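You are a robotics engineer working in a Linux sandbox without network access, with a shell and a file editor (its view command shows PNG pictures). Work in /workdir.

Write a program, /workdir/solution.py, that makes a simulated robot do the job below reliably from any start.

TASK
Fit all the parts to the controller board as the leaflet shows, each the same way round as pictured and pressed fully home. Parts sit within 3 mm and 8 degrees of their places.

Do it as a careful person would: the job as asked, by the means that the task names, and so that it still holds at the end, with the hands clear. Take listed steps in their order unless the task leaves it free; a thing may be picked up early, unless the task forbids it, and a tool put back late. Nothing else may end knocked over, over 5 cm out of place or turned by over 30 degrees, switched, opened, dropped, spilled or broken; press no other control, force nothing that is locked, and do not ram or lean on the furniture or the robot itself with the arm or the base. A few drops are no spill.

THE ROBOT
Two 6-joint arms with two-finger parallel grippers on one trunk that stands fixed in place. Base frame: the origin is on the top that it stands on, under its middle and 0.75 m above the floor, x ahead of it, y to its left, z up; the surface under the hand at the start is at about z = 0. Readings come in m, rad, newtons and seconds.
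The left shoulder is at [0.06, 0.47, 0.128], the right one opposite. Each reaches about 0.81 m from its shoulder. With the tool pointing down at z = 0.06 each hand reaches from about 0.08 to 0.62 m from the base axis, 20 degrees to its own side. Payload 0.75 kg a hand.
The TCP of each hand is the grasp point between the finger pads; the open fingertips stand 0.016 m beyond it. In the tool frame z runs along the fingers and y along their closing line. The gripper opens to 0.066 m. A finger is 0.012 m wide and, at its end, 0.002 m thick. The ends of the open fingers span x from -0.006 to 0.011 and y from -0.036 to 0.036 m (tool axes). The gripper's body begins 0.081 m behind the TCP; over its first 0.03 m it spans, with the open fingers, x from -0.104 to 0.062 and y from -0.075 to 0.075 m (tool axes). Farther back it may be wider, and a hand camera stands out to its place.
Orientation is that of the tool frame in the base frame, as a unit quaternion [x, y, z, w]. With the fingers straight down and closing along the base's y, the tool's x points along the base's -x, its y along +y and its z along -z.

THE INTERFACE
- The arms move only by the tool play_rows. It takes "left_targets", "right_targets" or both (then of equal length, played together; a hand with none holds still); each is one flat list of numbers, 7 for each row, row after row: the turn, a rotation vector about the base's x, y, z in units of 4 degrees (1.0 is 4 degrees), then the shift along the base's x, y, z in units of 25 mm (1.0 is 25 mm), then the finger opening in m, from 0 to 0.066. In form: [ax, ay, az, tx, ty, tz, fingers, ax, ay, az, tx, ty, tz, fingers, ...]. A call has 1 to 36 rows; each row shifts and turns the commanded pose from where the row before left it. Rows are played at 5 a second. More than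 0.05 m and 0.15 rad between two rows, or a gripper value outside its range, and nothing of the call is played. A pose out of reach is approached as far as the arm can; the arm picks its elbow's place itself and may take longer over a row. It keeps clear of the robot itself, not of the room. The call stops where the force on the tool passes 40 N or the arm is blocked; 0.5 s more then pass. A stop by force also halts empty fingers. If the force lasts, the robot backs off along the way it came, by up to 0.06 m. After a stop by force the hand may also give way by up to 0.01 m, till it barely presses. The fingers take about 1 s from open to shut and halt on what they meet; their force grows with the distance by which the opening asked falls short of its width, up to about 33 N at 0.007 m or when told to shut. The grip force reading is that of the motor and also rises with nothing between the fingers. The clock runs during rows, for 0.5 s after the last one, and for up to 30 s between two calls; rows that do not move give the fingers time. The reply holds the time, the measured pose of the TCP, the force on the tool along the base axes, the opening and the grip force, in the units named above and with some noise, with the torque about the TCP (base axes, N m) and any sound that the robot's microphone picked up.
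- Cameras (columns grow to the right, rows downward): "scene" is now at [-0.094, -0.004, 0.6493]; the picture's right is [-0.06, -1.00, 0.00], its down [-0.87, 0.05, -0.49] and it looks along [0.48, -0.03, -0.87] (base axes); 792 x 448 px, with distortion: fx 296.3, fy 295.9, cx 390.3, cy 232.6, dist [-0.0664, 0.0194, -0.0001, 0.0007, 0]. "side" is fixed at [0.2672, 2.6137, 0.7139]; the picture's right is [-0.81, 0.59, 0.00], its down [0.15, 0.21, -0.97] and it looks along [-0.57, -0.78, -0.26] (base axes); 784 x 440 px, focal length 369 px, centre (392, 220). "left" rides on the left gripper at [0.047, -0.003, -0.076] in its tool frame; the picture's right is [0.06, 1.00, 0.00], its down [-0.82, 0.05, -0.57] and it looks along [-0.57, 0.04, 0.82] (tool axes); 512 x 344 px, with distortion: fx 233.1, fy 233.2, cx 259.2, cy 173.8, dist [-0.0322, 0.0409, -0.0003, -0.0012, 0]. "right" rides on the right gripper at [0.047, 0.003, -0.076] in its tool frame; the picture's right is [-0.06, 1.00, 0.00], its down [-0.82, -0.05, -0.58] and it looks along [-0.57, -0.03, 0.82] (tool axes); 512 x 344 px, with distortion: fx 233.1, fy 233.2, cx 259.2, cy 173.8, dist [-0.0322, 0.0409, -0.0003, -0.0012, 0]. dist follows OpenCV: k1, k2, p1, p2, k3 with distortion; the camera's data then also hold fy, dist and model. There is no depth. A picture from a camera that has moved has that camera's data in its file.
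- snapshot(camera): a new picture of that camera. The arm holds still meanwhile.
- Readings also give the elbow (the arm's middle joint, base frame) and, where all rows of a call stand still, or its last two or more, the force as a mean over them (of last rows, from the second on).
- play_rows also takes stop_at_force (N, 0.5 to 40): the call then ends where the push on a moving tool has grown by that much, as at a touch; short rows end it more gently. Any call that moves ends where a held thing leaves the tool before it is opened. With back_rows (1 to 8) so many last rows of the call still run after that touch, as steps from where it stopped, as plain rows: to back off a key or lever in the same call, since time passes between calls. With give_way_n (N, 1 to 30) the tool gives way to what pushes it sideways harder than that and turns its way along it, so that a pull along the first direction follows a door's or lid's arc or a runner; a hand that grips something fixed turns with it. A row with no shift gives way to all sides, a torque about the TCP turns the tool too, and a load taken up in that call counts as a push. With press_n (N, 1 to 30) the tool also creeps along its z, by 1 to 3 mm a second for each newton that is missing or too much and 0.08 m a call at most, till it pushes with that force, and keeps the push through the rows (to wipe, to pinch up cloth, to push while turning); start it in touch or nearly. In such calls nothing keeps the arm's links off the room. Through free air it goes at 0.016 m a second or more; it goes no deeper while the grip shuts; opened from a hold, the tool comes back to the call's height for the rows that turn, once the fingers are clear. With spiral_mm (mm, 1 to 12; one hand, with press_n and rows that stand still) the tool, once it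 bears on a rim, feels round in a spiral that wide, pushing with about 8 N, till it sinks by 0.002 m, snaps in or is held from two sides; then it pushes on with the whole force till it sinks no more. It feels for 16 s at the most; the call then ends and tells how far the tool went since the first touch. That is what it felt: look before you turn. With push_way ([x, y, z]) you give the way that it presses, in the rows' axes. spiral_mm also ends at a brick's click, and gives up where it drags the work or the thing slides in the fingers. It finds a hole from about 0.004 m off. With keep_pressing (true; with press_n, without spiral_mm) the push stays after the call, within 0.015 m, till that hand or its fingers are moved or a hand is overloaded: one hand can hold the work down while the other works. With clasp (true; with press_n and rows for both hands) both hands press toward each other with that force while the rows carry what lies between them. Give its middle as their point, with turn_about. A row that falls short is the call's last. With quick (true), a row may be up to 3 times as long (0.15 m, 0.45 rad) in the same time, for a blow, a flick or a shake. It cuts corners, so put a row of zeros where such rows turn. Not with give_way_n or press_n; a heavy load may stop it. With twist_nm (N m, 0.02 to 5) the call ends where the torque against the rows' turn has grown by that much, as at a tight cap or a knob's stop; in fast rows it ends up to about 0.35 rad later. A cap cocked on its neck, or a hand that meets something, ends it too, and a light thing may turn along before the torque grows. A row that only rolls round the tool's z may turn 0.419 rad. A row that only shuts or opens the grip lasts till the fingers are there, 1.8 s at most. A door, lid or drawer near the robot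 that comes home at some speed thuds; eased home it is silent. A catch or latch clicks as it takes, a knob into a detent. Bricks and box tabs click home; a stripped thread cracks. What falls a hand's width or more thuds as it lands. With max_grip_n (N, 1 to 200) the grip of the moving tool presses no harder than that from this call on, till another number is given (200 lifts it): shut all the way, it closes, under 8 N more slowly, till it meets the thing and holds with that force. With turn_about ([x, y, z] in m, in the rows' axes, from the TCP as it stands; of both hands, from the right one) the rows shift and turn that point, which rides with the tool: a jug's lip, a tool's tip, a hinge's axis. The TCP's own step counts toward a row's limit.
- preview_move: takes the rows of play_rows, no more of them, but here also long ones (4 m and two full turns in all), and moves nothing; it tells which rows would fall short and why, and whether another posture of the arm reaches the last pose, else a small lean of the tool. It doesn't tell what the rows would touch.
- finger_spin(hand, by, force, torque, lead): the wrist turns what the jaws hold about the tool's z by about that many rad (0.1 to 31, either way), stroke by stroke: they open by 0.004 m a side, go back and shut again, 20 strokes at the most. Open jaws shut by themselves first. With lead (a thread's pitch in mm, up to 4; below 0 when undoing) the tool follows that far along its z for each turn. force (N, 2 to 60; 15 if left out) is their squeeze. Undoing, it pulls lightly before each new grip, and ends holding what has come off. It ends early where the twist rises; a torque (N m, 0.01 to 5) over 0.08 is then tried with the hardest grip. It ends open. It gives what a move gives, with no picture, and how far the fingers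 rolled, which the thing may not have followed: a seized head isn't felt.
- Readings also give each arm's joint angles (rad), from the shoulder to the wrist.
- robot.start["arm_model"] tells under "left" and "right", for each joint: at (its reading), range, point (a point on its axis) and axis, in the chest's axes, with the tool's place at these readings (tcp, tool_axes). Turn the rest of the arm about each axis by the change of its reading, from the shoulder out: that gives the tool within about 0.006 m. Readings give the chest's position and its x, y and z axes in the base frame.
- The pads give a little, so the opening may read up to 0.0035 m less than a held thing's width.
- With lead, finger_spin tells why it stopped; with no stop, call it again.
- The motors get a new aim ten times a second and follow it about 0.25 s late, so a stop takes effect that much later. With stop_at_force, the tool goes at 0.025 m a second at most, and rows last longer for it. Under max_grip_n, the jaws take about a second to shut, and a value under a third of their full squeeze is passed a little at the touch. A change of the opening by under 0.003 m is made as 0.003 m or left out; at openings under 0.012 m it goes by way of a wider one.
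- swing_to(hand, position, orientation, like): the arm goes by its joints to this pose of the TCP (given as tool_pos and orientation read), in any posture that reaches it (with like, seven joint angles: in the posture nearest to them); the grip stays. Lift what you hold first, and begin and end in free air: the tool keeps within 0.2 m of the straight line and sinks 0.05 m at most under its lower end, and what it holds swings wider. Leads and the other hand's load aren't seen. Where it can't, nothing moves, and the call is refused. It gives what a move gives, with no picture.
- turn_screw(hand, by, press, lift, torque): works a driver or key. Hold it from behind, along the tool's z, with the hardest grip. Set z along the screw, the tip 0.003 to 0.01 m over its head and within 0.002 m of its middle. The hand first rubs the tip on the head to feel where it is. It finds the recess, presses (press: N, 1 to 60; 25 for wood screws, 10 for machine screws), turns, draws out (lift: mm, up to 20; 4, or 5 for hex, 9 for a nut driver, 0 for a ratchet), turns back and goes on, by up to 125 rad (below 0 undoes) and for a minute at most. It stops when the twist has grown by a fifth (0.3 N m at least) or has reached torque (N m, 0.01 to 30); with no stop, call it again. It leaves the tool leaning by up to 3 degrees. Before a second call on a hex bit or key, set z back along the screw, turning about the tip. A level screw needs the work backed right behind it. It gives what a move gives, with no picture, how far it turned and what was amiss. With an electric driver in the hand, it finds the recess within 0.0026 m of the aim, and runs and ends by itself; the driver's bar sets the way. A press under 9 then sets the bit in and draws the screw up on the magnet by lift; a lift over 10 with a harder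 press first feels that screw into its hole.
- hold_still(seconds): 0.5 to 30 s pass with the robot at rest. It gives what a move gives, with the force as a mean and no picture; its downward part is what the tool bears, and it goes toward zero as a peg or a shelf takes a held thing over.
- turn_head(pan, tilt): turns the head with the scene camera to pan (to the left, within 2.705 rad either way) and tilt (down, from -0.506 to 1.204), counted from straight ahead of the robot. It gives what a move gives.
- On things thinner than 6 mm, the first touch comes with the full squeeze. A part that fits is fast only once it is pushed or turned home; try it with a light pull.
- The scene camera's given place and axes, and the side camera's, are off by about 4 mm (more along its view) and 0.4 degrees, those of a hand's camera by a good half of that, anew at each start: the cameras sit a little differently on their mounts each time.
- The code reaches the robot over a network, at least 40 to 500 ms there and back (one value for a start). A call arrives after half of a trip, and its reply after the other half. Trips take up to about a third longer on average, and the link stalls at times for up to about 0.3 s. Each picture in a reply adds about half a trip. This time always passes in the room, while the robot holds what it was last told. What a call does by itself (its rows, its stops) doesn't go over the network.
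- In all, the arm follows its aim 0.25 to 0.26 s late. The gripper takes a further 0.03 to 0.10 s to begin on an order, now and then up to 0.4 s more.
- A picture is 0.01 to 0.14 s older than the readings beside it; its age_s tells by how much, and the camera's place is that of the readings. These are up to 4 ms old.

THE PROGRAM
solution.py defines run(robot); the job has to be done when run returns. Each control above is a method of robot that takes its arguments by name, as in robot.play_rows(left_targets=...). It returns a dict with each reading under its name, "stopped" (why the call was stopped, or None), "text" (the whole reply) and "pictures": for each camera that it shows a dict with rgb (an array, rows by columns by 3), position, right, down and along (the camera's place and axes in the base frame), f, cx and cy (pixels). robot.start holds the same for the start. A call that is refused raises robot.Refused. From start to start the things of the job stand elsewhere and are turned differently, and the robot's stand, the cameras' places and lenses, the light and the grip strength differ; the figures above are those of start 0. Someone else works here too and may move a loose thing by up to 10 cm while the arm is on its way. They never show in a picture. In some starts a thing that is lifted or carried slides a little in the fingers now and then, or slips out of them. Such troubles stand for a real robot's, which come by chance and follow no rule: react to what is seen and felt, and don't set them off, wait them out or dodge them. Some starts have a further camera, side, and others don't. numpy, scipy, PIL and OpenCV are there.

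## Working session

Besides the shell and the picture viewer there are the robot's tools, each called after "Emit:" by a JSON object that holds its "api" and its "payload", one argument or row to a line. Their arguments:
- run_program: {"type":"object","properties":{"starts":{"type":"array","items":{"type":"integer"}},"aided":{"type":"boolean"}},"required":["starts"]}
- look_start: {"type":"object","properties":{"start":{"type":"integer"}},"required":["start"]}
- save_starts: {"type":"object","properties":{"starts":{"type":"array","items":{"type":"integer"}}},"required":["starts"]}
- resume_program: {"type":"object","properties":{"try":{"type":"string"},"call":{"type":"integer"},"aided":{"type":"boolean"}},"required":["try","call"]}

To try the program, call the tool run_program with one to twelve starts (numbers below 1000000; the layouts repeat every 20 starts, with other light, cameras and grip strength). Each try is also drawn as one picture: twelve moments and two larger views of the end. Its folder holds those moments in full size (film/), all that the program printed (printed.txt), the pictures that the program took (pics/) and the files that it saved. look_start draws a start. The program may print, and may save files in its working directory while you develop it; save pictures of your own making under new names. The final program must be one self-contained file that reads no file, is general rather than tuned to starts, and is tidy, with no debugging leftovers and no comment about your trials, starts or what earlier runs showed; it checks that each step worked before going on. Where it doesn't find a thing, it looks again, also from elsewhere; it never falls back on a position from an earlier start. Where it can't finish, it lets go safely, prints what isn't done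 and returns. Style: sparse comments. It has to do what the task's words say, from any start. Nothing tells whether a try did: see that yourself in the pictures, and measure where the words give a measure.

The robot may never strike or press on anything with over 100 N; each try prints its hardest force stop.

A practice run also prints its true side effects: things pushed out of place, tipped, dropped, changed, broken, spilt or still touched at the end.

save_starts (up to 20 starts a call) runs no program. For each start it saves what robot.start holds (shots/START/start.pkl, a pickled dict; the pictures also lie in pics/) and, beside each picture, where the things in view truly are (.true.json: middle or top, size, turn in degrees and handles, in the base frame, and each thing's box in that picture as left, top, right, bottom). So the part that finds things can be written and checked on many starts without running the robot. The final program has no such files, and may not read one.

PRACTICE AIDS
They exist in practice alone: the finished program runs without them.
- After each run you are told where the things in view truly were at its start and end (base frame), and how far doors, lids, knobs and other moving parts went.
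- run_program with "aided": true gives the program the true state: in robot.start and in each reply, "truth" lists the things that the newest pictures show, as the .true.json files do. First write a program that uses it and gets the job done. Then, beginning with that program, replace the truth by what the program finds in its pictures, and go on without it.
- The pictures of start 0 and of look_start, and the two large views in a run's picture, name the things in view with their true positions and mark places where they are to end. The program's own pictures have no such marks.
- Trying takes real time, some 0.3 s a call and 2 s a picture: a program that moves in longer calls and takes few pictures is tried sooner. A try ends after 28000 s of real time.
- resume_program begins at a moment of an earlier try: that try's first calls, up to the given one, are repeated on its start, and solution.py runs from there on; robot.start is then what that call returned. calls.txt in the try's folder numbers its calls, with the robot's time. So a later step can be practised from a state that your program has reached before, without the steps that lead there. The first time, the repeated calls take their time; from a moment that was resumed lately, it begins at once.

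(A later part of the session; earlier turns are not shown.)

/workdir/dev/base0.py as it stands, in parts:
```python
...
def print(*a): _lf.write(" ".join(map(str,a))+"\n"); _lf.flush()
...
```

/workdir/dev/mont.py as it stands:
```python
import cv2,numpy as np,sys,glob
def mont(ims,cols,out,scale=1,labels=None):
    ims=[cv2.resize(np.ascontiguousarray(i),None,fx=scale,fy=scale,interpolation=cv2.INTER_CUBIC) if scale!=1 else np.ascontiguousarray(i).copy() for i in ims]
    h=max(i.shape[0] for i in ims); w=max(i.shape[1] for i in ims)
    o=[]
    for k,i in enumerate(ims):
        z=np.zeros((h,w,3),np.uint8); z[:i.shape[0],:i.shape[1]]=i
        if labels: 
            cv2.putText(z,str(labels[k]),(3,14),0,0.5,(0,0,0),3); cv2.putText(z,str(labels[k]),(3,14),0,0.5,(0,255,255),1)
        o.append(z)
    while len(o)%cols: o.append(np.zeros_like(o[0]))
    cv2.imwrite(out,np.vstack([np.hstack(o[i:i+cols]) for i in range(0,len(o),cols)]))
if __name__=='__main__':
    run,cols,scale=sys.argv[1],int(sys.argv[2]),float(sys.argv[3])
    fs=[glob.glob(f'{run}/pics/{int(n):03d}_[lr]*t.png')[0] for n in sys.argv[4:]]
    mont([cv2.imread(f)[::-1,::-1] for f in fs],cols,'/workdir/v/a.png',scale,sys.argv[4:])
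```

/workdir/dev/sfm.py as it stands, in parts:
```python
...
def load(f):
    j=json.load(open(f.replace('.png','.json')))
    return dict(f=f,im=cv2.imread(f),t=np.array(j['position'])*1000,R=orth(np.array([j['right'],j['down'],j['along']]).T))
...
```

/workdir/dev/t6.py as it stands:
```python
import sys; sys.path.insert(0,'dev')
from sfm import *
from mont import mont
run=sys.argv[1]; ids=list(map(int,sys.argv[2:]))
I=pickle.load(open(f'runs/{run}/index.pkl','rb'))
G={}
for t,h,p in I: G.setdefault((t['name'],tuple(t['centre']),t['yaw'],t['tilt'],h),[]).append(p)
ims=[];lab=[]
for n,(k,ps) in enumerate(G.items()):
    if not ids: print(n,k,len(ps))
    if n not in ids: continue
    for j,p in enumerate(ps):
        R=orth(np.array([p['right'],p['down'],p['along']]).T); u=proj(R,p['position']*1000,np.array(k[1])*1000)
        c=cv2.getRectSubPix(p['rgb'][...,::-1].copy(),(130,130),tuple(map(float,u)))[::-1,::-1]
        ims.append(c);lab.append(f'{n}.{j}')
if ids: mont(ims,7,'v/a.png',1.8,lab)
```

View /workdir/v/a.png

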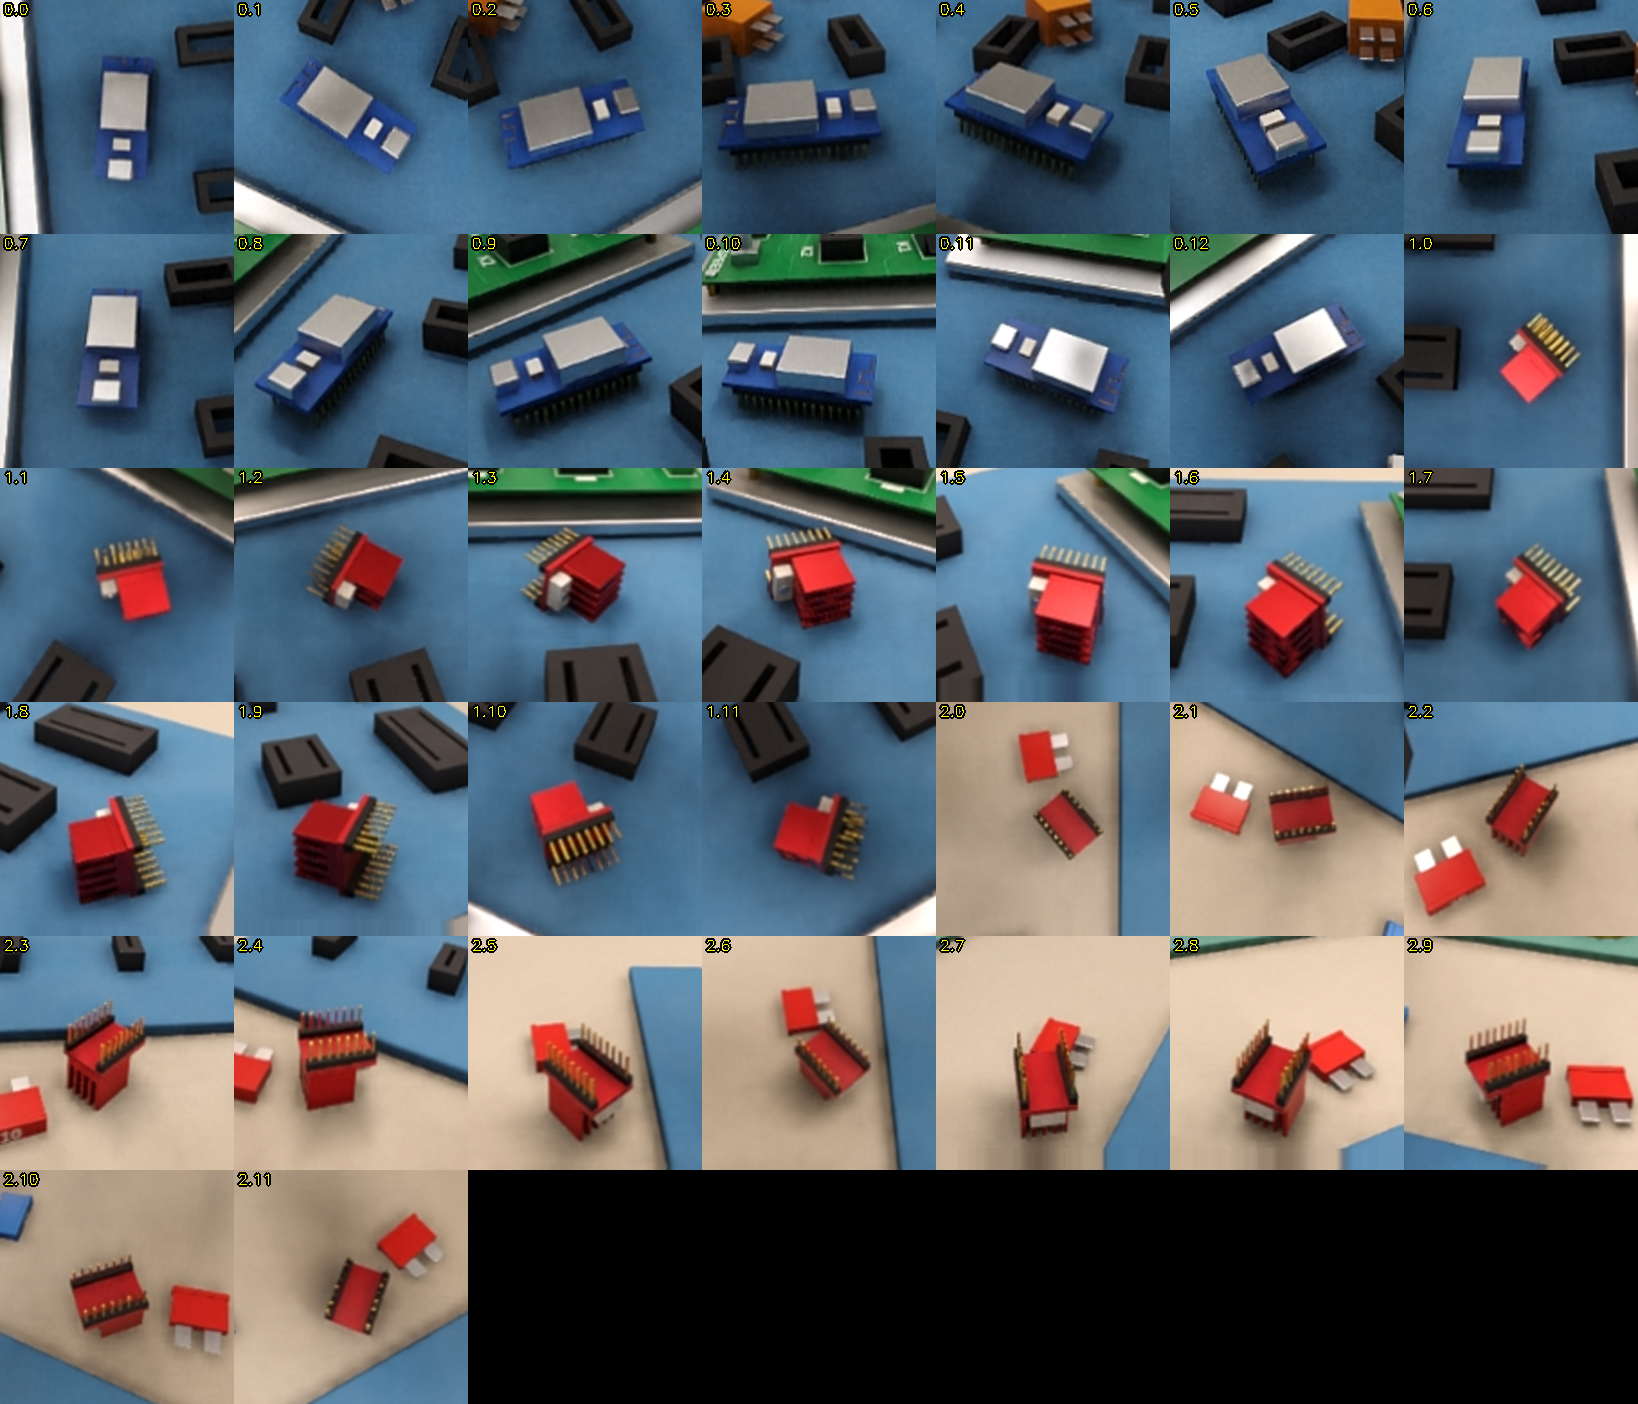

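```bash
cd /workdir; python3 dev/t6.py 004_start5 3 8 9
```

```text
(no output)
```

View /workdir/v/a.png

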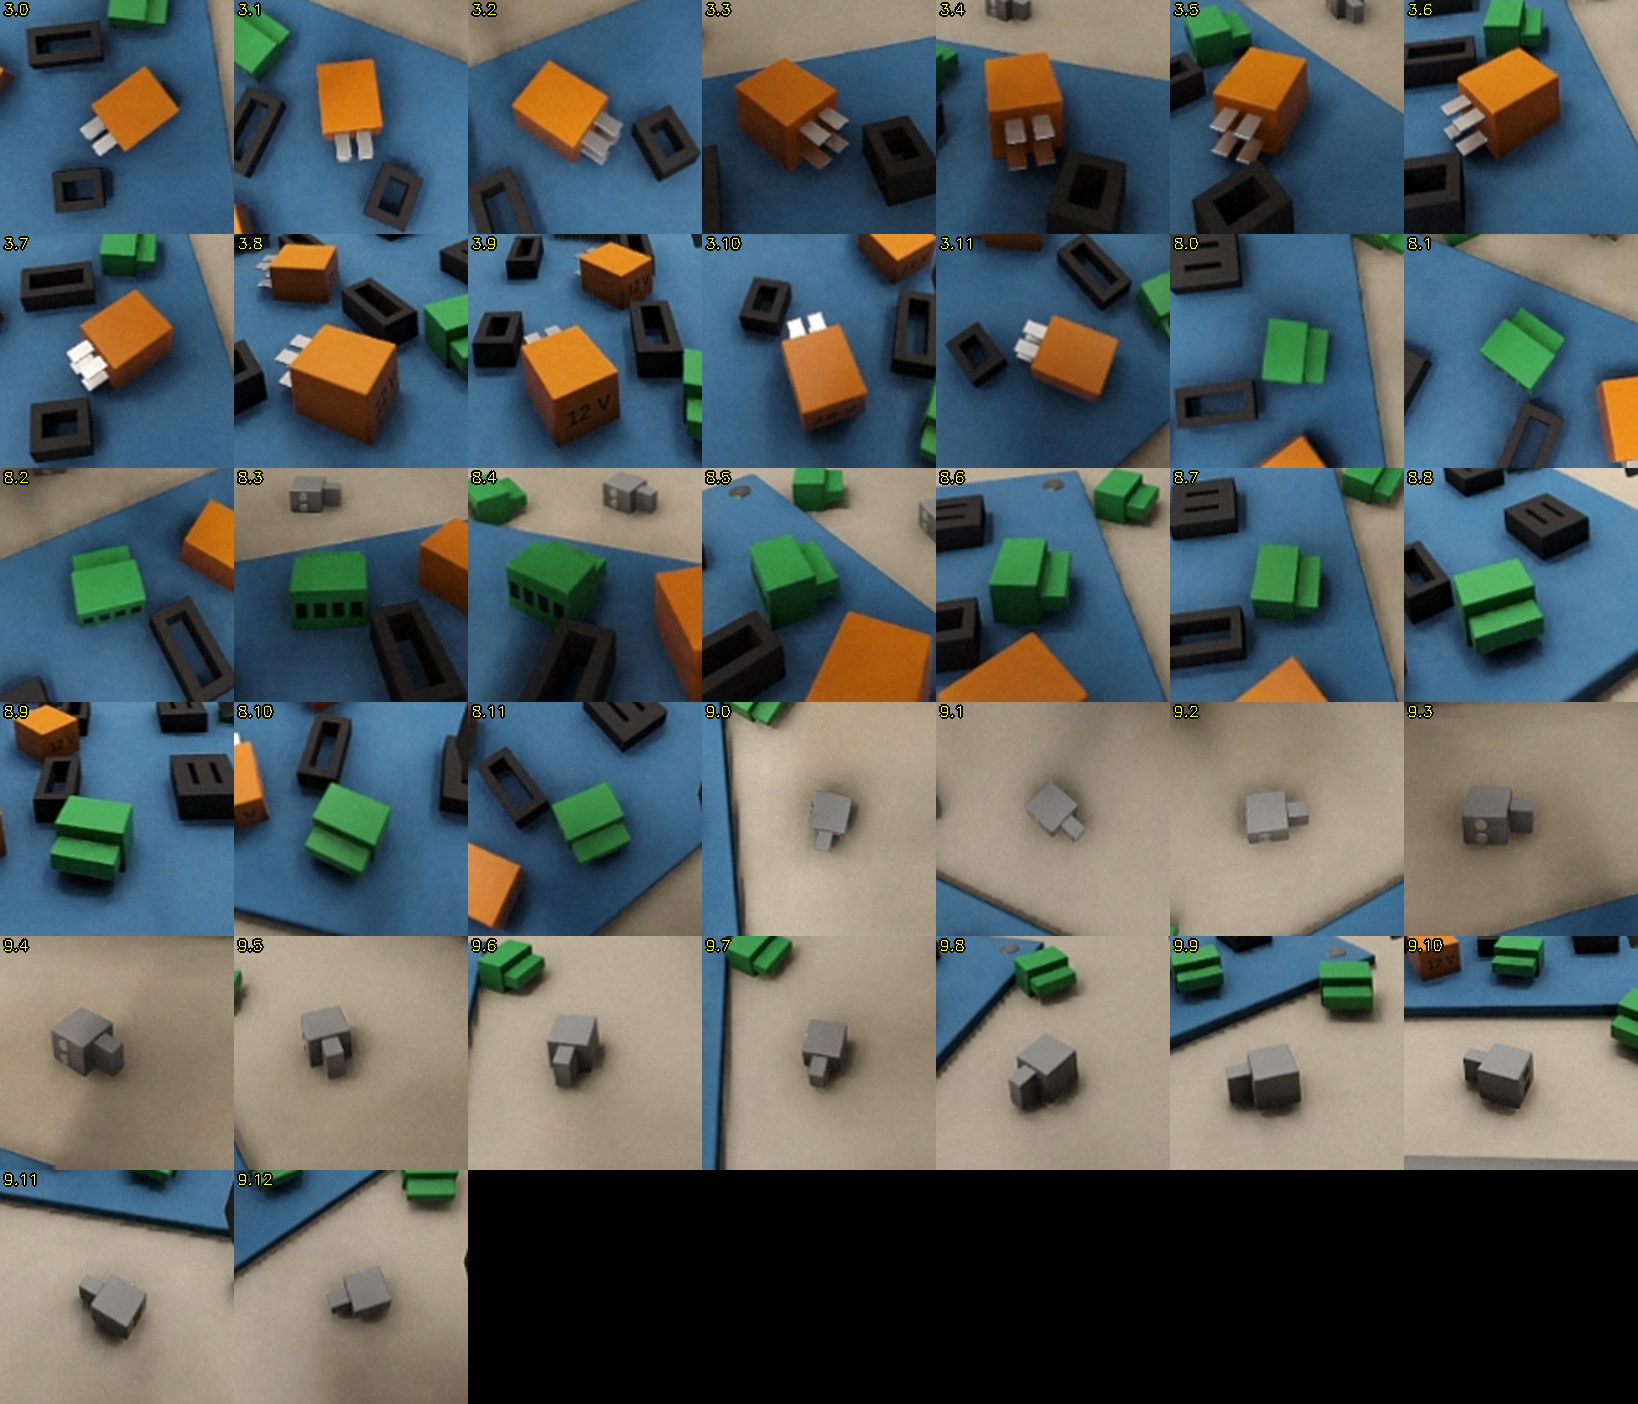

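```bash
cd /workdir; mkdir -p src; cat > src/a_geom.py <<'EOF'
import cv2
import numpy as np
from scipy.spatial.transform import Rotation

DEG = np.pi / 180
EX, EY, EZ = np.eye(3)


# ---------------------------------------------------------------- poses (4 x 4, millimetres)

def pose(R=None, t=None):
    T = np.eye(4)
    if R is not None:
        T[:3, :3] = R
    if t is not None:
        T[:3, 3] = t
    return T


def turn(w):
    return cv2.Rodrigues(np.asarray(w, float))[0]


def rot(axis, degrees):
    return pose(turn(axis * degrees * DEG))


def shift(x=0.0, y=0.0, z=0.0):
    return pose(t=(x, y, z))


def inv(T):
    return pose(T[:3, :3].T, -T[:3, :3].T @ T[:3, 3])


def apply(T, P):
    return np.asarray(P, float) @ T[:3, :3].T + T[:3, 3]


def rotvec(R):
    return Rotation.from_matrix(R[:3, :3]).as_rotvec()


def gap(A, B):
    """Turn (fixed axes) and shift that lead from pose B to pose A."""
    return np.r_[rotvec(A[:3, :3] @ B[:3, :3].T), A[:3, 3] - B[:3, 3]]


def nudge(T, d):
    return pose(turn(d[:3]) @ T[:3, :3], T[:3, 3] + d[3:])


def lifted(T, dz):
    return shift(z=dz) @ T


def unit(v):
    return v / (np.linalg.norm(v, axis=-1, keepdims=True) + 1e-12)


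def norm(v):
    return float(np.linalg.norm(v))


def wrap(degrees):
    return (degrees + 180) % 360 - 180


def heading(v):
    return np.arctan2(v[1], v[0]) / DEG


EOF
cat > src/b_shape.py <<'EOF'
# ---------------------------------------------------------------- shapes

COLOURS = dict(
    table=(200, 188, 168), mat=(70, 122, 168), pcb=(45, 125, 62), black=(54, 52, 52),
    hole=(14, 14, 14), silk=(225, 228, 220), metal=(185, 182, 182), gold=(165, 135, 80),
    red=(200, 45, 45), orange=(225, 135, 45), green=(70, 165, 80), pit=(20, 60, 28),
    grey=(150, 150, 152), shadow=(55, 55, 55), navy=(42, 72, 150), blue=(45, 115, 205),
    finger=(28, 28, 26))
MATERIAL = {name: i for i, name in enumerate(COLOURS)}
PALETTE = np.array(list(COLOURS.values()), np.float32)
FACES = np.array([EX, -EX, EY, -EY, EZ, -EZ])
CORNERS = np.array([(x, y, z) for x in (-1, 1) for y in (-1, 1) for z in (-1, 1)], float)


def box(colour, x, y, sx, sy, z0, z1, is_round=False):
    return (x, y, (z0 + z1) / 2, sx / 2, sy / 2, (z1 - z0) / 2, MATERIAL[colour], is_round)


def rod(colour, x, y, diameter, z0, z1):
    return box(colour, x, y, diameter, diameter, z0, z1, True)


def mark(colour, x, y, sx, sy, z):
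    return box(colour, x, y, sx, sy, z, z + 0.04)


class Shape:
    """Upright boxes and rods, with points along their edges."""

    def __init__(self, solids, spacing, like=None):
        s = np.array(solids, float)
        self.mid, self.half = s[:, :3], s[:, 3:6]
        self.material, self.round = s[:, 6].astype(int), s[:, 7] > 0
        self.corners = self.mid[:, None] + self.half[:, None] * CORNERS
        self.low, self.high = self.corners.min((0, 1)), self.corners.max((0, 1))
        self.centre, self.size = (self.low + self.high) / 2, self.high - self.low
        self.spots = like.spots if like else self.edge_spots(spacing)
        self.owner = self.spots[:, 0].astype(int)
        self.points = self.mid[self.owner] + self.half[self.owner] * self.spots[:, 1:4]
        self.tangents = self.spots[:, 4:]

    def edge_spots(self, spacing):
        spots = []
        for i, half in enumerate(self.half):
            if self.round[i]:
                for a in np.linspace(0, 2 * np.pi, max(6, int(6.3 * half[0] / spacing)), False):
                    spots += [(i, np.cos(a), np.sin(a), z, -np.sin(a), np.cos(a), 0) for z in (-1, 1)]
                continue
            for k in np.flatnonzero(half > 0.9):
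                a, b = (k + 1) % 3, (k + 2) % 3
                n = max(1, round(2 * half[k] / (spacing * max(1, half[k] / 25) ** 0.4)))
                for u in (-1, 1)[int(half[a] < 0.5):]:
                    for v in (-1, 1)[int(half[b] < 0.5):]:
                        for t in (np.arange(n) + 0.5) / n * 2 - 1:
                            p = np.zeros(3)
                            p[[k, a, b]] = t, u * (half[a] >= 0.5), v * (half[b] >= 0.5)
                            spots.append((i, *p, *np.eye(3)[k]))
        return np.array(spots)

    def edges(self, eye):
        """Edge points, their directions and their solids, as seen from a point."""
        P, T, owner = [self.points], [self.tangents], [self.owner]
        for i in np.flatnonzero(self.round & (self.half[:, 2] > 2)):
            d, r = eye[:2] - self.mid[i, :2], self.half[i, 0]
            if norm(d) > 1.1 * r:
                for a in np.arctan2(d[1], d[0]) + np.arccos(r / norm(d)) * np.array([-1, 1]):
                    z = np.linspace(-0.8, 0.8, 6)[:, None] * self.half[i, 2] * EZ
                    P.append(self.mid[i] + r * np.array([np.cos(a), np.sin(a), 0]) + z)
                    T.append(np.tile(EZ, (6, 1)))
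                    owner.append(np.full(6, i))
        return np.vstack(P), np.vstack(T), np.concatenate(owner)


EOF
cat > src/d_view.py <<'EOF'
# ---------------------------------------------------------------- seeing

class View:
    """An undistorted picture and the pose T of the camera that took it."""
    maps = {}

    def __init__(self, picture):
        rgb = np.ascontiguousarray(picture["rgb"], np.float32)
        self.h, self.w = rgb.shape[:2]
        self.f = np.array([picture["f"], picture.get("fy", picture["f"])], float)
        self.c = np.array([picture["cx"], picture["cy"]], float)
        dist = np.array(picture.get("dist", np.zeros(5)), float)
        key = (*self.f, *self.c, *dist)
        if key not in self.maps:
            K = np.array([[self.f[0], 0, self.c[0]], [0, self.f[1], self.c[1]], [0, 0, 1]])
            u, v = cv2.initUndistortRectifyMap(K, dist, None, K, (self.w, self.h), cv2.CV_32FC1)
            inside = (u > 1) & (v > 1) & (u < self.w - 2) & (v < self.h - 2)
            inside[[0, -1]] = inside[:, [0, -1]] = False
            self.maps[key] = u, v, inside
        u, v, inside = self.maps[key]
        self.rgb = cv2.remap(rgb, u, v, cv2.INTER_CUBIC, borderMode=cv2.BORDER_REPLICATE).clip(0, 255)
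        self.clear = inside.astype(np.uint8)
        U, _, V = np.linalg.svd(np.array([picture[k] for k in ("right", "down", "along")], float).T)
        self.read = pose(U @ V, 1000 * np.array(picture["position"], float))
        self.T = self.read

    def pixel(self, local):
        return local[..., :2] / np.maximum(local[..., 2:], 1.0) * self.f + self.c

    def project(self, P):
        return self.pixel(apply(inv(self.T), P))

    def rays(self, uv):
        return np.concatenate([(uv - self.c) / self.f, np.ones(uv.shape[:-1] + (1,))], -1)

    def ground(self, uv, z):
        d = self.rays(np.asarray(uv, float)) @ self.T[:3, :3].T
        return self.T[:3, 3] + d * ((z - self.T[2, 3]) / np.minimum(d[..., 2:], -1e-3))

    def sample(self, uv, image=None, mode=cv2.INTER_LINEAR):
        uv = np.ascontiguousarray(uv, np.float32)
        out = cv2.remap(self.rgb if image is None else image, uv[None] if uv.ndim == 2 else uv, None, mode)
        return out[0] if uv.ndim == 2 else out

    def shows(self, uv):
        return self.sample(uv, self.clear, cv2.INTER_NEAREST) > 0


class Hits:
    """What the rays through pixels uv meet first among bodies, a list of (shape, pose)."""

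    def __init__(self, view, bodies, uv):
        size = uv.shape[:-1]
        uv = uv.reshape(-1, 2)
        n = len(uv)
        rays = view.rays(uv).T.astype(np.float32)
        depth = np.full(n, np.inf, np.float32)
        body, solid, face = np.full(n, -1), np.full(n, -1), np.full(n, 4)
        material, up = np.zeros(n, int), np.ones(n, np.float32)
        order = np.argsort(uv[:, 0], kind="stable")
        us, vs = uv[order].T
        for b, (shape, T) in enumerate(bodies):
            M = inv(T) @ view.T
            corners = apply(inv(M), shape.corners)
            px = view.pixel(corners)
            low, high = px.min(1), px.max(1)
            cut = corners[..., 2].min(1) < 1
            low[cut], high[cut] = -1e9, 1e9
            first, last = np.searchsorted(us, low[:, 0]), np.searchsorted(us, high[:, 0])
            todo = np.flatnonzero((last > first) & (corners[..., 2].max(1) > 1))
            if not len(todo):
                continue
            D = M[:3, :3].astype(np.float32) @ rays + np.float32(1e-9)
            ups = FACES @ T[2, :3]
            for i in todo:
                v = vs[first[i]:last[i]]
                k = order[first[i]:last[i]][(v >= low[i, 1]) & (v <= high[i, 1])]
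                if not len(k):
                    continue
                d = D[:, k]
                o = (M[:3, 3] - shape.mid[i]).astype(np.float32)[:, None]
                middle, reach = -o / d, shape.half[i].astype(np.float32)[:, None] / np.abs(d)
                if shape.round[i]:
                    a = d[0] ** 2 + d[1] ** 2
                    middle[:2] = -(o[0] * d[0] + o[1] * d[1]) / a
                    root = middle[0] ** 2 - (o[0] ** 2 + o[1] ** 2 - shape.half[i, 0] ** 2) / a
                    reach[:2] = np.sign(root) * np.sqrt(np.abs(root))
                enter = middle - reach
                near = enter.max(0)
                hit = (near < (middle + reach).min(0)) & (near > 0) & (near < depth[k])
                k, axis = k[hit], enter[:, hit].argmax(0)
                side = 2 * axis + (D[axis, k] > 0)
                if shape.round[i]:
                    side[axis < 2] = 0
                depth[k], body[k], solid[k], face[k] = near[hit], b, i, side
                material[k], up[k] = shape.material[i], ups[side]
        self.depth, self.body, self.solid, self.face, self.material, self.up = (
            a.reshape(size) for a in (depth, body, solid, face, material, up))

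    def colours(self):
        return PALETTE[self.material] * (0.58 + 0.3 * self.up + 0.12 * self.up ** 2)[..., None]


ACROSS = np.arange(-4.25, 4.3, 0.5)
TAPS = np.arange(-3, 3.1, 1.0)
TAPER = np.exp(-0.5 * (TAPS / 2.2) ** 2)


class Edges:
    """The visible edges of some of the bodies, each with the colours expected across it."""

    def __init__(self, view, bodies, chosen, learn=False, most=900):
        self.view = view
        parts = []
        for b in chosen:
            shape, T = bodies[b]
            P, tangent, owner = shape.edges(apply(inv(T), view.T[:3, 3]))
            parts.append((apply(T, P), tangent @ T[:3, :3].T, np.full(len(P), b), owner, np.arange(len(P))))
        P, tangent, body, owner, index = map(np.concatenate, zip(*parts))
        uv, depth = view.project(P), apply(inv(view.T), P)[:, 2]
        along = (view.project(P + 0.1 * tangent) - uv) * depth[:, None] / (0.1 * view.f[0])
        normal = unit(along) @ [[0, 1], [-1, 0]]
        k = np.flatnonzero((depth > 20) & (np.linalg.norm(along, axis=1) > 0.3)
                           & view.shows(uv + 4 * normal) & view.shows(uv - 4 * normal))
        if len(k):
            h = Hits(view, bodies, uv[k, None] + normal[k, None] * np.array([[-0.25], [0.25]]))
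            own = (h.body == body[k, None]) & (h.solid == owner[k, None])
            own &= np.abs(h.depth - depth[k, None]) < 0.9 + 0.006 * depth[k, None]
            k = k[own.any(1)]
        if len(k) > most:
            k = k[np.linspace(0, len(k) - 1, most).astype(int)]
        self.count = len(k)
        self.P, self.normal, self.body, self.index = P[k], normal[k], body[k], index[k]
        self.tangent, self.owner = tangent[k], owner[k]
        if not self.count:
            return
        across = uv[k, None] + normal[k, None] * ACROSS[:, None]
        h = Hits(view, bodies, across)
        colours = h.colours()
        if learn:
            colours = self.learn(h, colours, view.sample(across), view.shows(across))
        x = (TAPS[:, None] - (ACROSS[1:] + ACROSS[:-1]) / 2) / 0.95
        self.pattern = np.einsum("tk,nkc->ntc", np.exp(-0.5 * x * x) * 0.42, np.diff(colours, axis=1))
        self.pattern *= TAPER[:, None]
        self.contrast = np.linalg.norm(self.pattern, axis=(1, 2))
        self.pattern /= self.contrast[:, None, None] + 1e-6

    @staticmethod
    def learn(hits, colours, seen, shown):
        """Replace nominal colours by those that the picture has inside each kind of face."""
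        kind = ((hits.body + 1) * len(PALETTE) + hits.material) * 6 + hits.face
        inner = shown.copy()
        for s in (1, 2, 3):
            inner[:, s:] &= kind[:, s:] == kind[:, :-s]
            inner[:, :-s] &= kind[:, s:] == kind[:, :-s]
        if not inner.any():
            return colours
        colours = colours * np.median((seen[inner] + 8) / (colours[inner] + 8), axis=0)
        for k in np.unique(kind[inner]):
            found = seen[inner & (kind == k)]
            trust = len(found) / (len(found) + 4)
            colours[kind == k] += trust * (np.median(found, axis=0) - colours[kind == k])
        return colours

    def responses(self, P, reach):
        """How well the picture fits each pattern at whole-pixel offsets along the normal."""
        uv = self.view.project(P)
        steps = np.arange(-reach - 3.5, reach + 3.6)
        line = uv[:, None] + self.normal[:, None] * steps[:, None]
        side = (self.normal @ [[0, 1], [-1, 0]])[:, None]
        seen = sum(self.view.sample(line + s * side) for s in (-1, 0, 1)) / 3
        shown = self.view.shows(line)
        slope = np.diff(seen, axis=1) * (shown[:, 1:] & shown[:, :-1])[..., None]
        window = np.lib.stride_tricks.sliding_window_view(slope, len(TAPS), axis=1) * TAPER
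        dot = np.einsum("nsct,ntc->ns", window, self.pattern)
        power = np.einsum("nsct,nsct->ns", window, window)
        return uv, dot / np.sqrt(power + 25), np.sqrt(power)

    def match(self, P, reach):
        """For each edge point: where along its normal the picture has it, and how surely."""
        uv, fit, strength = self.responses(P, reach + 1)
        offset = np.arange(-reach, reach + 1)
        mid, before, after = fit[:, 1:-1], fit[:, :-2], fit[:, 2:]
        sure = (mid.clip(0.45) - 0.45) / 0.55 * strength[:, 1:-1] / (strength[:, 1:-1] + 10)
        sure *= (mid >= before) & (mid > after) & (self.contrast > 4)[:, None]
        n, k = np.arange(len(P)), (sure * np.exp(-(offset / (reach + 0.5)) ** 2)).argmax(1)
        fine = 0.5 * (before - after)[n, k] / np.minimum((before + after - 2 * mid)[n, k], -1e-4)
        return np.sum(uv * self.normal, 1) + offset[k] + fine.clip(-0.5, 0.5), sure[n, k]

    def slopes(self, P):
        """Pixels along each normal for a millimetre of motion of its point."""
        view = self.view
        c = apply(inv(view.T), P)
        n = self.normal * view.f / c[:, 2:]
        return np.c_[n, -np.sum(n * c[:, :2], 1) / c[:, 2]] @ view.T[:3, :3].T


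EOF
cat > dev/fitboard.py <<'EOF'
import sys,pickle; sys.path.insert(0,'dev')
for f in('a_geom','b_shape','d_view'): exec(open(f'src/{f}.py').read())
from mont import mont
import time
np.set_printoptions(precision=2,suppress=True,linewidth=160)
P0=dict(pz=17.8,pw=180,ph=120,px=0,py=0,plz=10,plx=0,ply=0,kx=0,ky=0,y1=43,y2=0,y3=-42,dw=22.8,dh=17.9,dz=8.4,cw=44,ch=20.4,rw=22,rh=18,rz=10,fw=22,fh=7.6,fz=9,mw=23.6,mh=10,mz=10,miw=20,mih=6.3,vw=13.6,viw=10,
 sz=6.2,sw=12,shz=39,shd=6,so=1,sl=.6,hx1=-165,hx2=-228,hx3=163,hx4=222,hy1=58,hy2=6,hy3=-46,hz=8.5,hcw=46,hch=22,hdw=25,hdh=20,hfw=22,hfh=8,hrw=22,hrh=18,hmw=26,hmh=12,hvw=16,hrz=10,hmz=10,hfz=9,
 xd1=-62,xd2=-20,xd3=22,xr=66,xc=-55,xf1=-5,xf2=30,xm1=-66,xm2=-28,xm3=10,xv=42,xs=72,capy=21,capz=7,capd=6,scx=86,scy=56,scd=5.5,scz=1.8,rs=4,rsw=12.6,fsw=15,slw=1.3,kz=6,plw=200,plh=140,kw=580,kh=210)
def board(p):
    g=type('o',(),p); z=g.pz
    S=[box('table',0,0,3000,3000,-9,0),box('mat',g.kx,g.ky,g.kw,g.kh,0,g.kz),box('metal',g.plx,g.ply,g.plw,g.plh,g.kz,g.plz),box('pcb',g.px,g.py,g.pw,g.ph,z-1.6,z)]
    def sock(c,x,y,w,h,t):
        S.append(box(c,x,y,w,h,z,z+t)); w+=2*g.so;h+=2*g.so
        for s in(-1,1): S.extend([mark('silk',x+s*w/2,y,g.sl,h,z),mark('silk',x,y+s*h/2,w,g.sl,z)])
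    for x in(g.xd1,g.xd2,g.xd3): sock('black',x,g.y1,g.dw,g.dh,g.dz)
    sock('black',g.xc,g.y2,g.cw,g.ch,g.dz)
    for y in(g.y1,g.y2):
        sock('black',g.xr,y,g.rw,g.rh,g.rz); S+=[mark('hole',g.xr,y+s*g.rs,g.rsw,g.slw,z+g.rz) for s in(-1,1)]
    for x in(g.xf1,g.xf2): sock('black',x,g.y2,g.fw,g.fh,g.fz); S.append(mark('hole',x,g.y2,g.fsw,g.slw,z+g.fz))
    for x in(g.xm1,g.xm2,g.xm3): sock('green',x,g.y3,g.mw,g.mh,g.mz); S.append(mark('pit',x,g.y3,g.miw,g.mih,z+g.mz))
    sock('grey',g.xv,g.y3,g.vw,g.mh,g.mz); S.append(mark('shadow',g.xv,g.y3,g.viw,g.mih,z+g.mz))
    S+=[box('metal',g.xs,g.y3,g.sw,g.sw,z,z+g.sz),rod('metal',g.xs,g.y3,g.shd,z+g.sz,g.shz)]
    for x in(-41,1,44): S+=[rod('black',x,g.capy,g.capd,z,z+g.capz),rod('metal',x,g.capy,g.capd-1,z+g.capz,z+g.capz+.1)]
    S+=[rod('metal',g.px+a*g.scx,g.py+b*g.scy,g.scd,z,z+g.scz) for a in(-1,1) for b in(-1,1)]
    for x,y,w,h,t in[(g.hx1,g.hy1,g.hcw,g.hch,g.hz),(g.hx1,g.hy2,g.hdw,g.hdh,g.hz),(g.hx1,g.hy3,g.hdw,g.hdh,g.hz),(g.hx2,g.hy3,g.hdw,g.hdh,g.hz),(g.hx2,g.hy1,g.hfw,g.hfh,g.hfz),(g.hx2,g.hy2,g.hfw,g.hfh,g.hfz),
       (g.hx3,g.hy1,g.hrw,g.hrh,g.hrz),(g.hx4,g.hy1,g.hrw,g.hrh,g.hrz),(g.hx3,g.hy2,g.hmw,g.hmh,g.hmz),(g.hx4,g.hy2,g.hmw,g.hmh,g.hmz),(g.hx3,g.hy3,g.hmw,g.hmh,g.hmz),(g.hx4,g.hy3,g.hvw,g.hmh,g.hmz)]:
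        S.append(box('black',x,y,w,h,g.kz,g.kz+t))
    return S
def mkview(im,R,t,mask=None):
    v=View(dict(rgb=im,f=233.1,fy=233.2,cx=259.2,cy=173.8,dist=[-0.0322,0.0409,-0.0003,-0.0012,0],right=R[:,0],down=R[:,1],along=R[:,2],position=t/1000))
    if mask is not None:
        u,w,_=list(View.maps.values())[0]; v.clear&=1-cv2.remap(mask,u,w,cv2.INTER_NEAREST)
    return v
def overlay(v,E,s=2,w=None):
    im=cv2.resize(v.rgb,None,fx=s,fy=s,interpolation=cv2.INTER_CUBIC).clip(0,255).astype(np.uint8)[...,::-1].copy()
    for i,u in enumerate(v.project(E.P)): cv2.circle(im,tuple(((u+.5)*s*16-8).astype(int)),12,(0,255,255) if w is None or w[i]>.15 else (255,0,255),-1,cv2.LINE_AA,4)
    return im[::-1,::-1]
def joint(V,make,p,free,spacing,sched,extra=None,pw=.3):
    """joint fit of cameras and model parameters"""
    p=dict(p); p0=dict(p); like=Shape(make(p),spacing)
    for it,reach in enumerate(sched):
        sh=Shape(make(p),spacing,like); dP=np.stack([Shape(make({**p,k:p[k]+.1}),spacing,like).points-sh.points for k in free],-1)*10
        H=np.eye(len(free))*pw**2; g=np.array([p[k]-p0[k] for k in free])*pw**2; back=[]; res=[]
        for v in V:
            E=Edges(v,[(sh,np.eye(4))],[0],learn=it>0,most=1500)
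            if E.count<10: back.append(None); continue
            tg,w=E.match(E.P,reach); r=np.sum(v.project(E.P)*E.normal,1)-tg; v.E=E
            w=w*(E.index<len(sh.points))/(1+(r/(.25*reach))**2)**2; v.w=w; res.append(np.sqrt((w*r*r).sum()/w.sum()))
            s=E.slopes(E.P); A=np.c_[np.cross(s,E.P-v.T[:3,3]),-s]; B=np.einsum('ni,nik->nk',s,dP[E.index.clip(0,len(dP)-1)])
            AA=np.linalg.inv(A.T@(A*w[:,None])+np.diag([30,30,30,.1,.1,.1])**2); AB=A.T@(B*w[:,None]); Ar=A.T@(w*r)
            H+=B.T@(B*w[:,None])-AB.T@AA@AB; g+=B.T@(w*r)-AB.T@AA@Ar; back.append((AA,AB,Ar))
        d=-np.linalg.solve(H,g)
        for k,x in zip(free,d): p[k]+=x
        for v,b in zip(V,back):
            if b: v.T=nudge(v.T,-b[0]@(b[2]+b[1]@d))
        print(it,reach,'res %.3f'%np.median(res),'step %.2f'%np.abs(d).max(),flush=True)
    return p
if __name__=='__main__':
    V=[]; Q=np.array([[0,-1,0],[1,0,0],[0,0,1.]])
    for a in pickle.load(open('dev/sfm3.pkl','rb')):
        V.append(mkview(a['im'][...,::-1],Q@a['R'],Q@a['t']*.983+[.3,.85,17.8],a['mask']))
    free=[k for k in P0 if k not in('kz','xd1','xr','y2','kw','kh','sl','slw')]
    t=time.time(); p=joint(V,board,P0,free,4,[8,8,6,6,4,4,3,3,2,2,2]); print(time.time()-t)
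    print({k:round(float(x),2) for k,x in p.items()})
    pickle.dump((p,[v.T for v in V]),open('dev/board.pkl','wb'))
    mont([overlay(V[i],V[i].E,1.5,V[i].w) for i in (3,20,37,60)],2,'v/a.png')
EOF
export OMP_NUM_THREADS=1; python3 dev/fitboard.py
```

```text
0 8 res 0.617 step 6.26
1 8 res 0.443 step 4.12
2 6 res 0.273 step 3.11
3 6 res 0.248 step 1.25
4 4 res 0.198 step 0.50
5 4 res 0.195 step 0.26
6 3 res 0.174 step 0.14
7 3 res 0.173 step 0.13
8 2 res 0.146 step 0.11
9 2 res 0.145 step 0.11
10 2 res 0.144 step 0.09
90.11364793777466
{'pz': 22.4, 'pw': 180.32, 'ph': 122.21, 'px': 0.09, 'py': 0.95, 'plz': 13.29, 'plx': 0.09, 'ply': 0.86, 'kx': 0.15, 'ky': 0.82, 'y1': 43.13, 'y2': 0.0, 'y3': -42.13, 'dw': 23.05, 'dh': 17.99, 'dz': 8.32, 'cw': 44.06, 'ch': 20.61, 'rw': 21.53, 'rh': 17.99, 'rz': 9.96, 'fw': 21.97, 'fh': 7.53, 'fz': 8.95, 'mw': 23.55, 'mh': 10.04, 'mz': 10.0, 'miw': 19.98, 'mih': 6.25, 'vw': 13.59, 'viw': 9.85, 'sz': 6.11, 'sw': 11.9, 'shz': 38.84, 'shd': 5.59, 'so': 0.96, 'sl': 0.6, 'hx1': -170.6, 'hx2': -233.04, 'hx3': 171.38, 'hx4': 233.71, 'hy1': 63.54, 'hy2': 9.22, 'hy3': -45.05, 'hz': 9.71, 'hcw': 48.12, 'hch': 24.56, 'hdw': 27.0, 'hdh': 22.08, 'hfw': 10.08, 'hfh': 11.43, 'hrw': 25.84, 'hrh': 21.91, 'hmw': 27.5, 'hmh': 14.03, 'hvw': 16.98, 'hrz': 9.67, 'hmz': 9.53, 'hfz': 9.68, 'xd1': -62.0, 'xd2': -19.97, 'xd3': 22.13, 'xr': 66.0, 'xc': -55.07, 'xf1': -4.95, 'xf2': 30.14, 'xm1': -66.11, 'xm2': -28.03, 'xm3': 10.05, 'xv': 42.14, 'xs': 72.21, 'capy': 20.11, 'capz': 7.02, 'capd': 6.27, 'scx': 85.26, 'scy': 56.2, 'scd': 4.93, 'scz': 1.88, 'rs': 4.02, 'rsw': 12.6, 'fsw': 15.0, 'slw': 1.3, 'kz': 6.0, 'plw': 198.87, 'plh': 139.02, 'kw': 580.0, 'kh': 210.0}
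```

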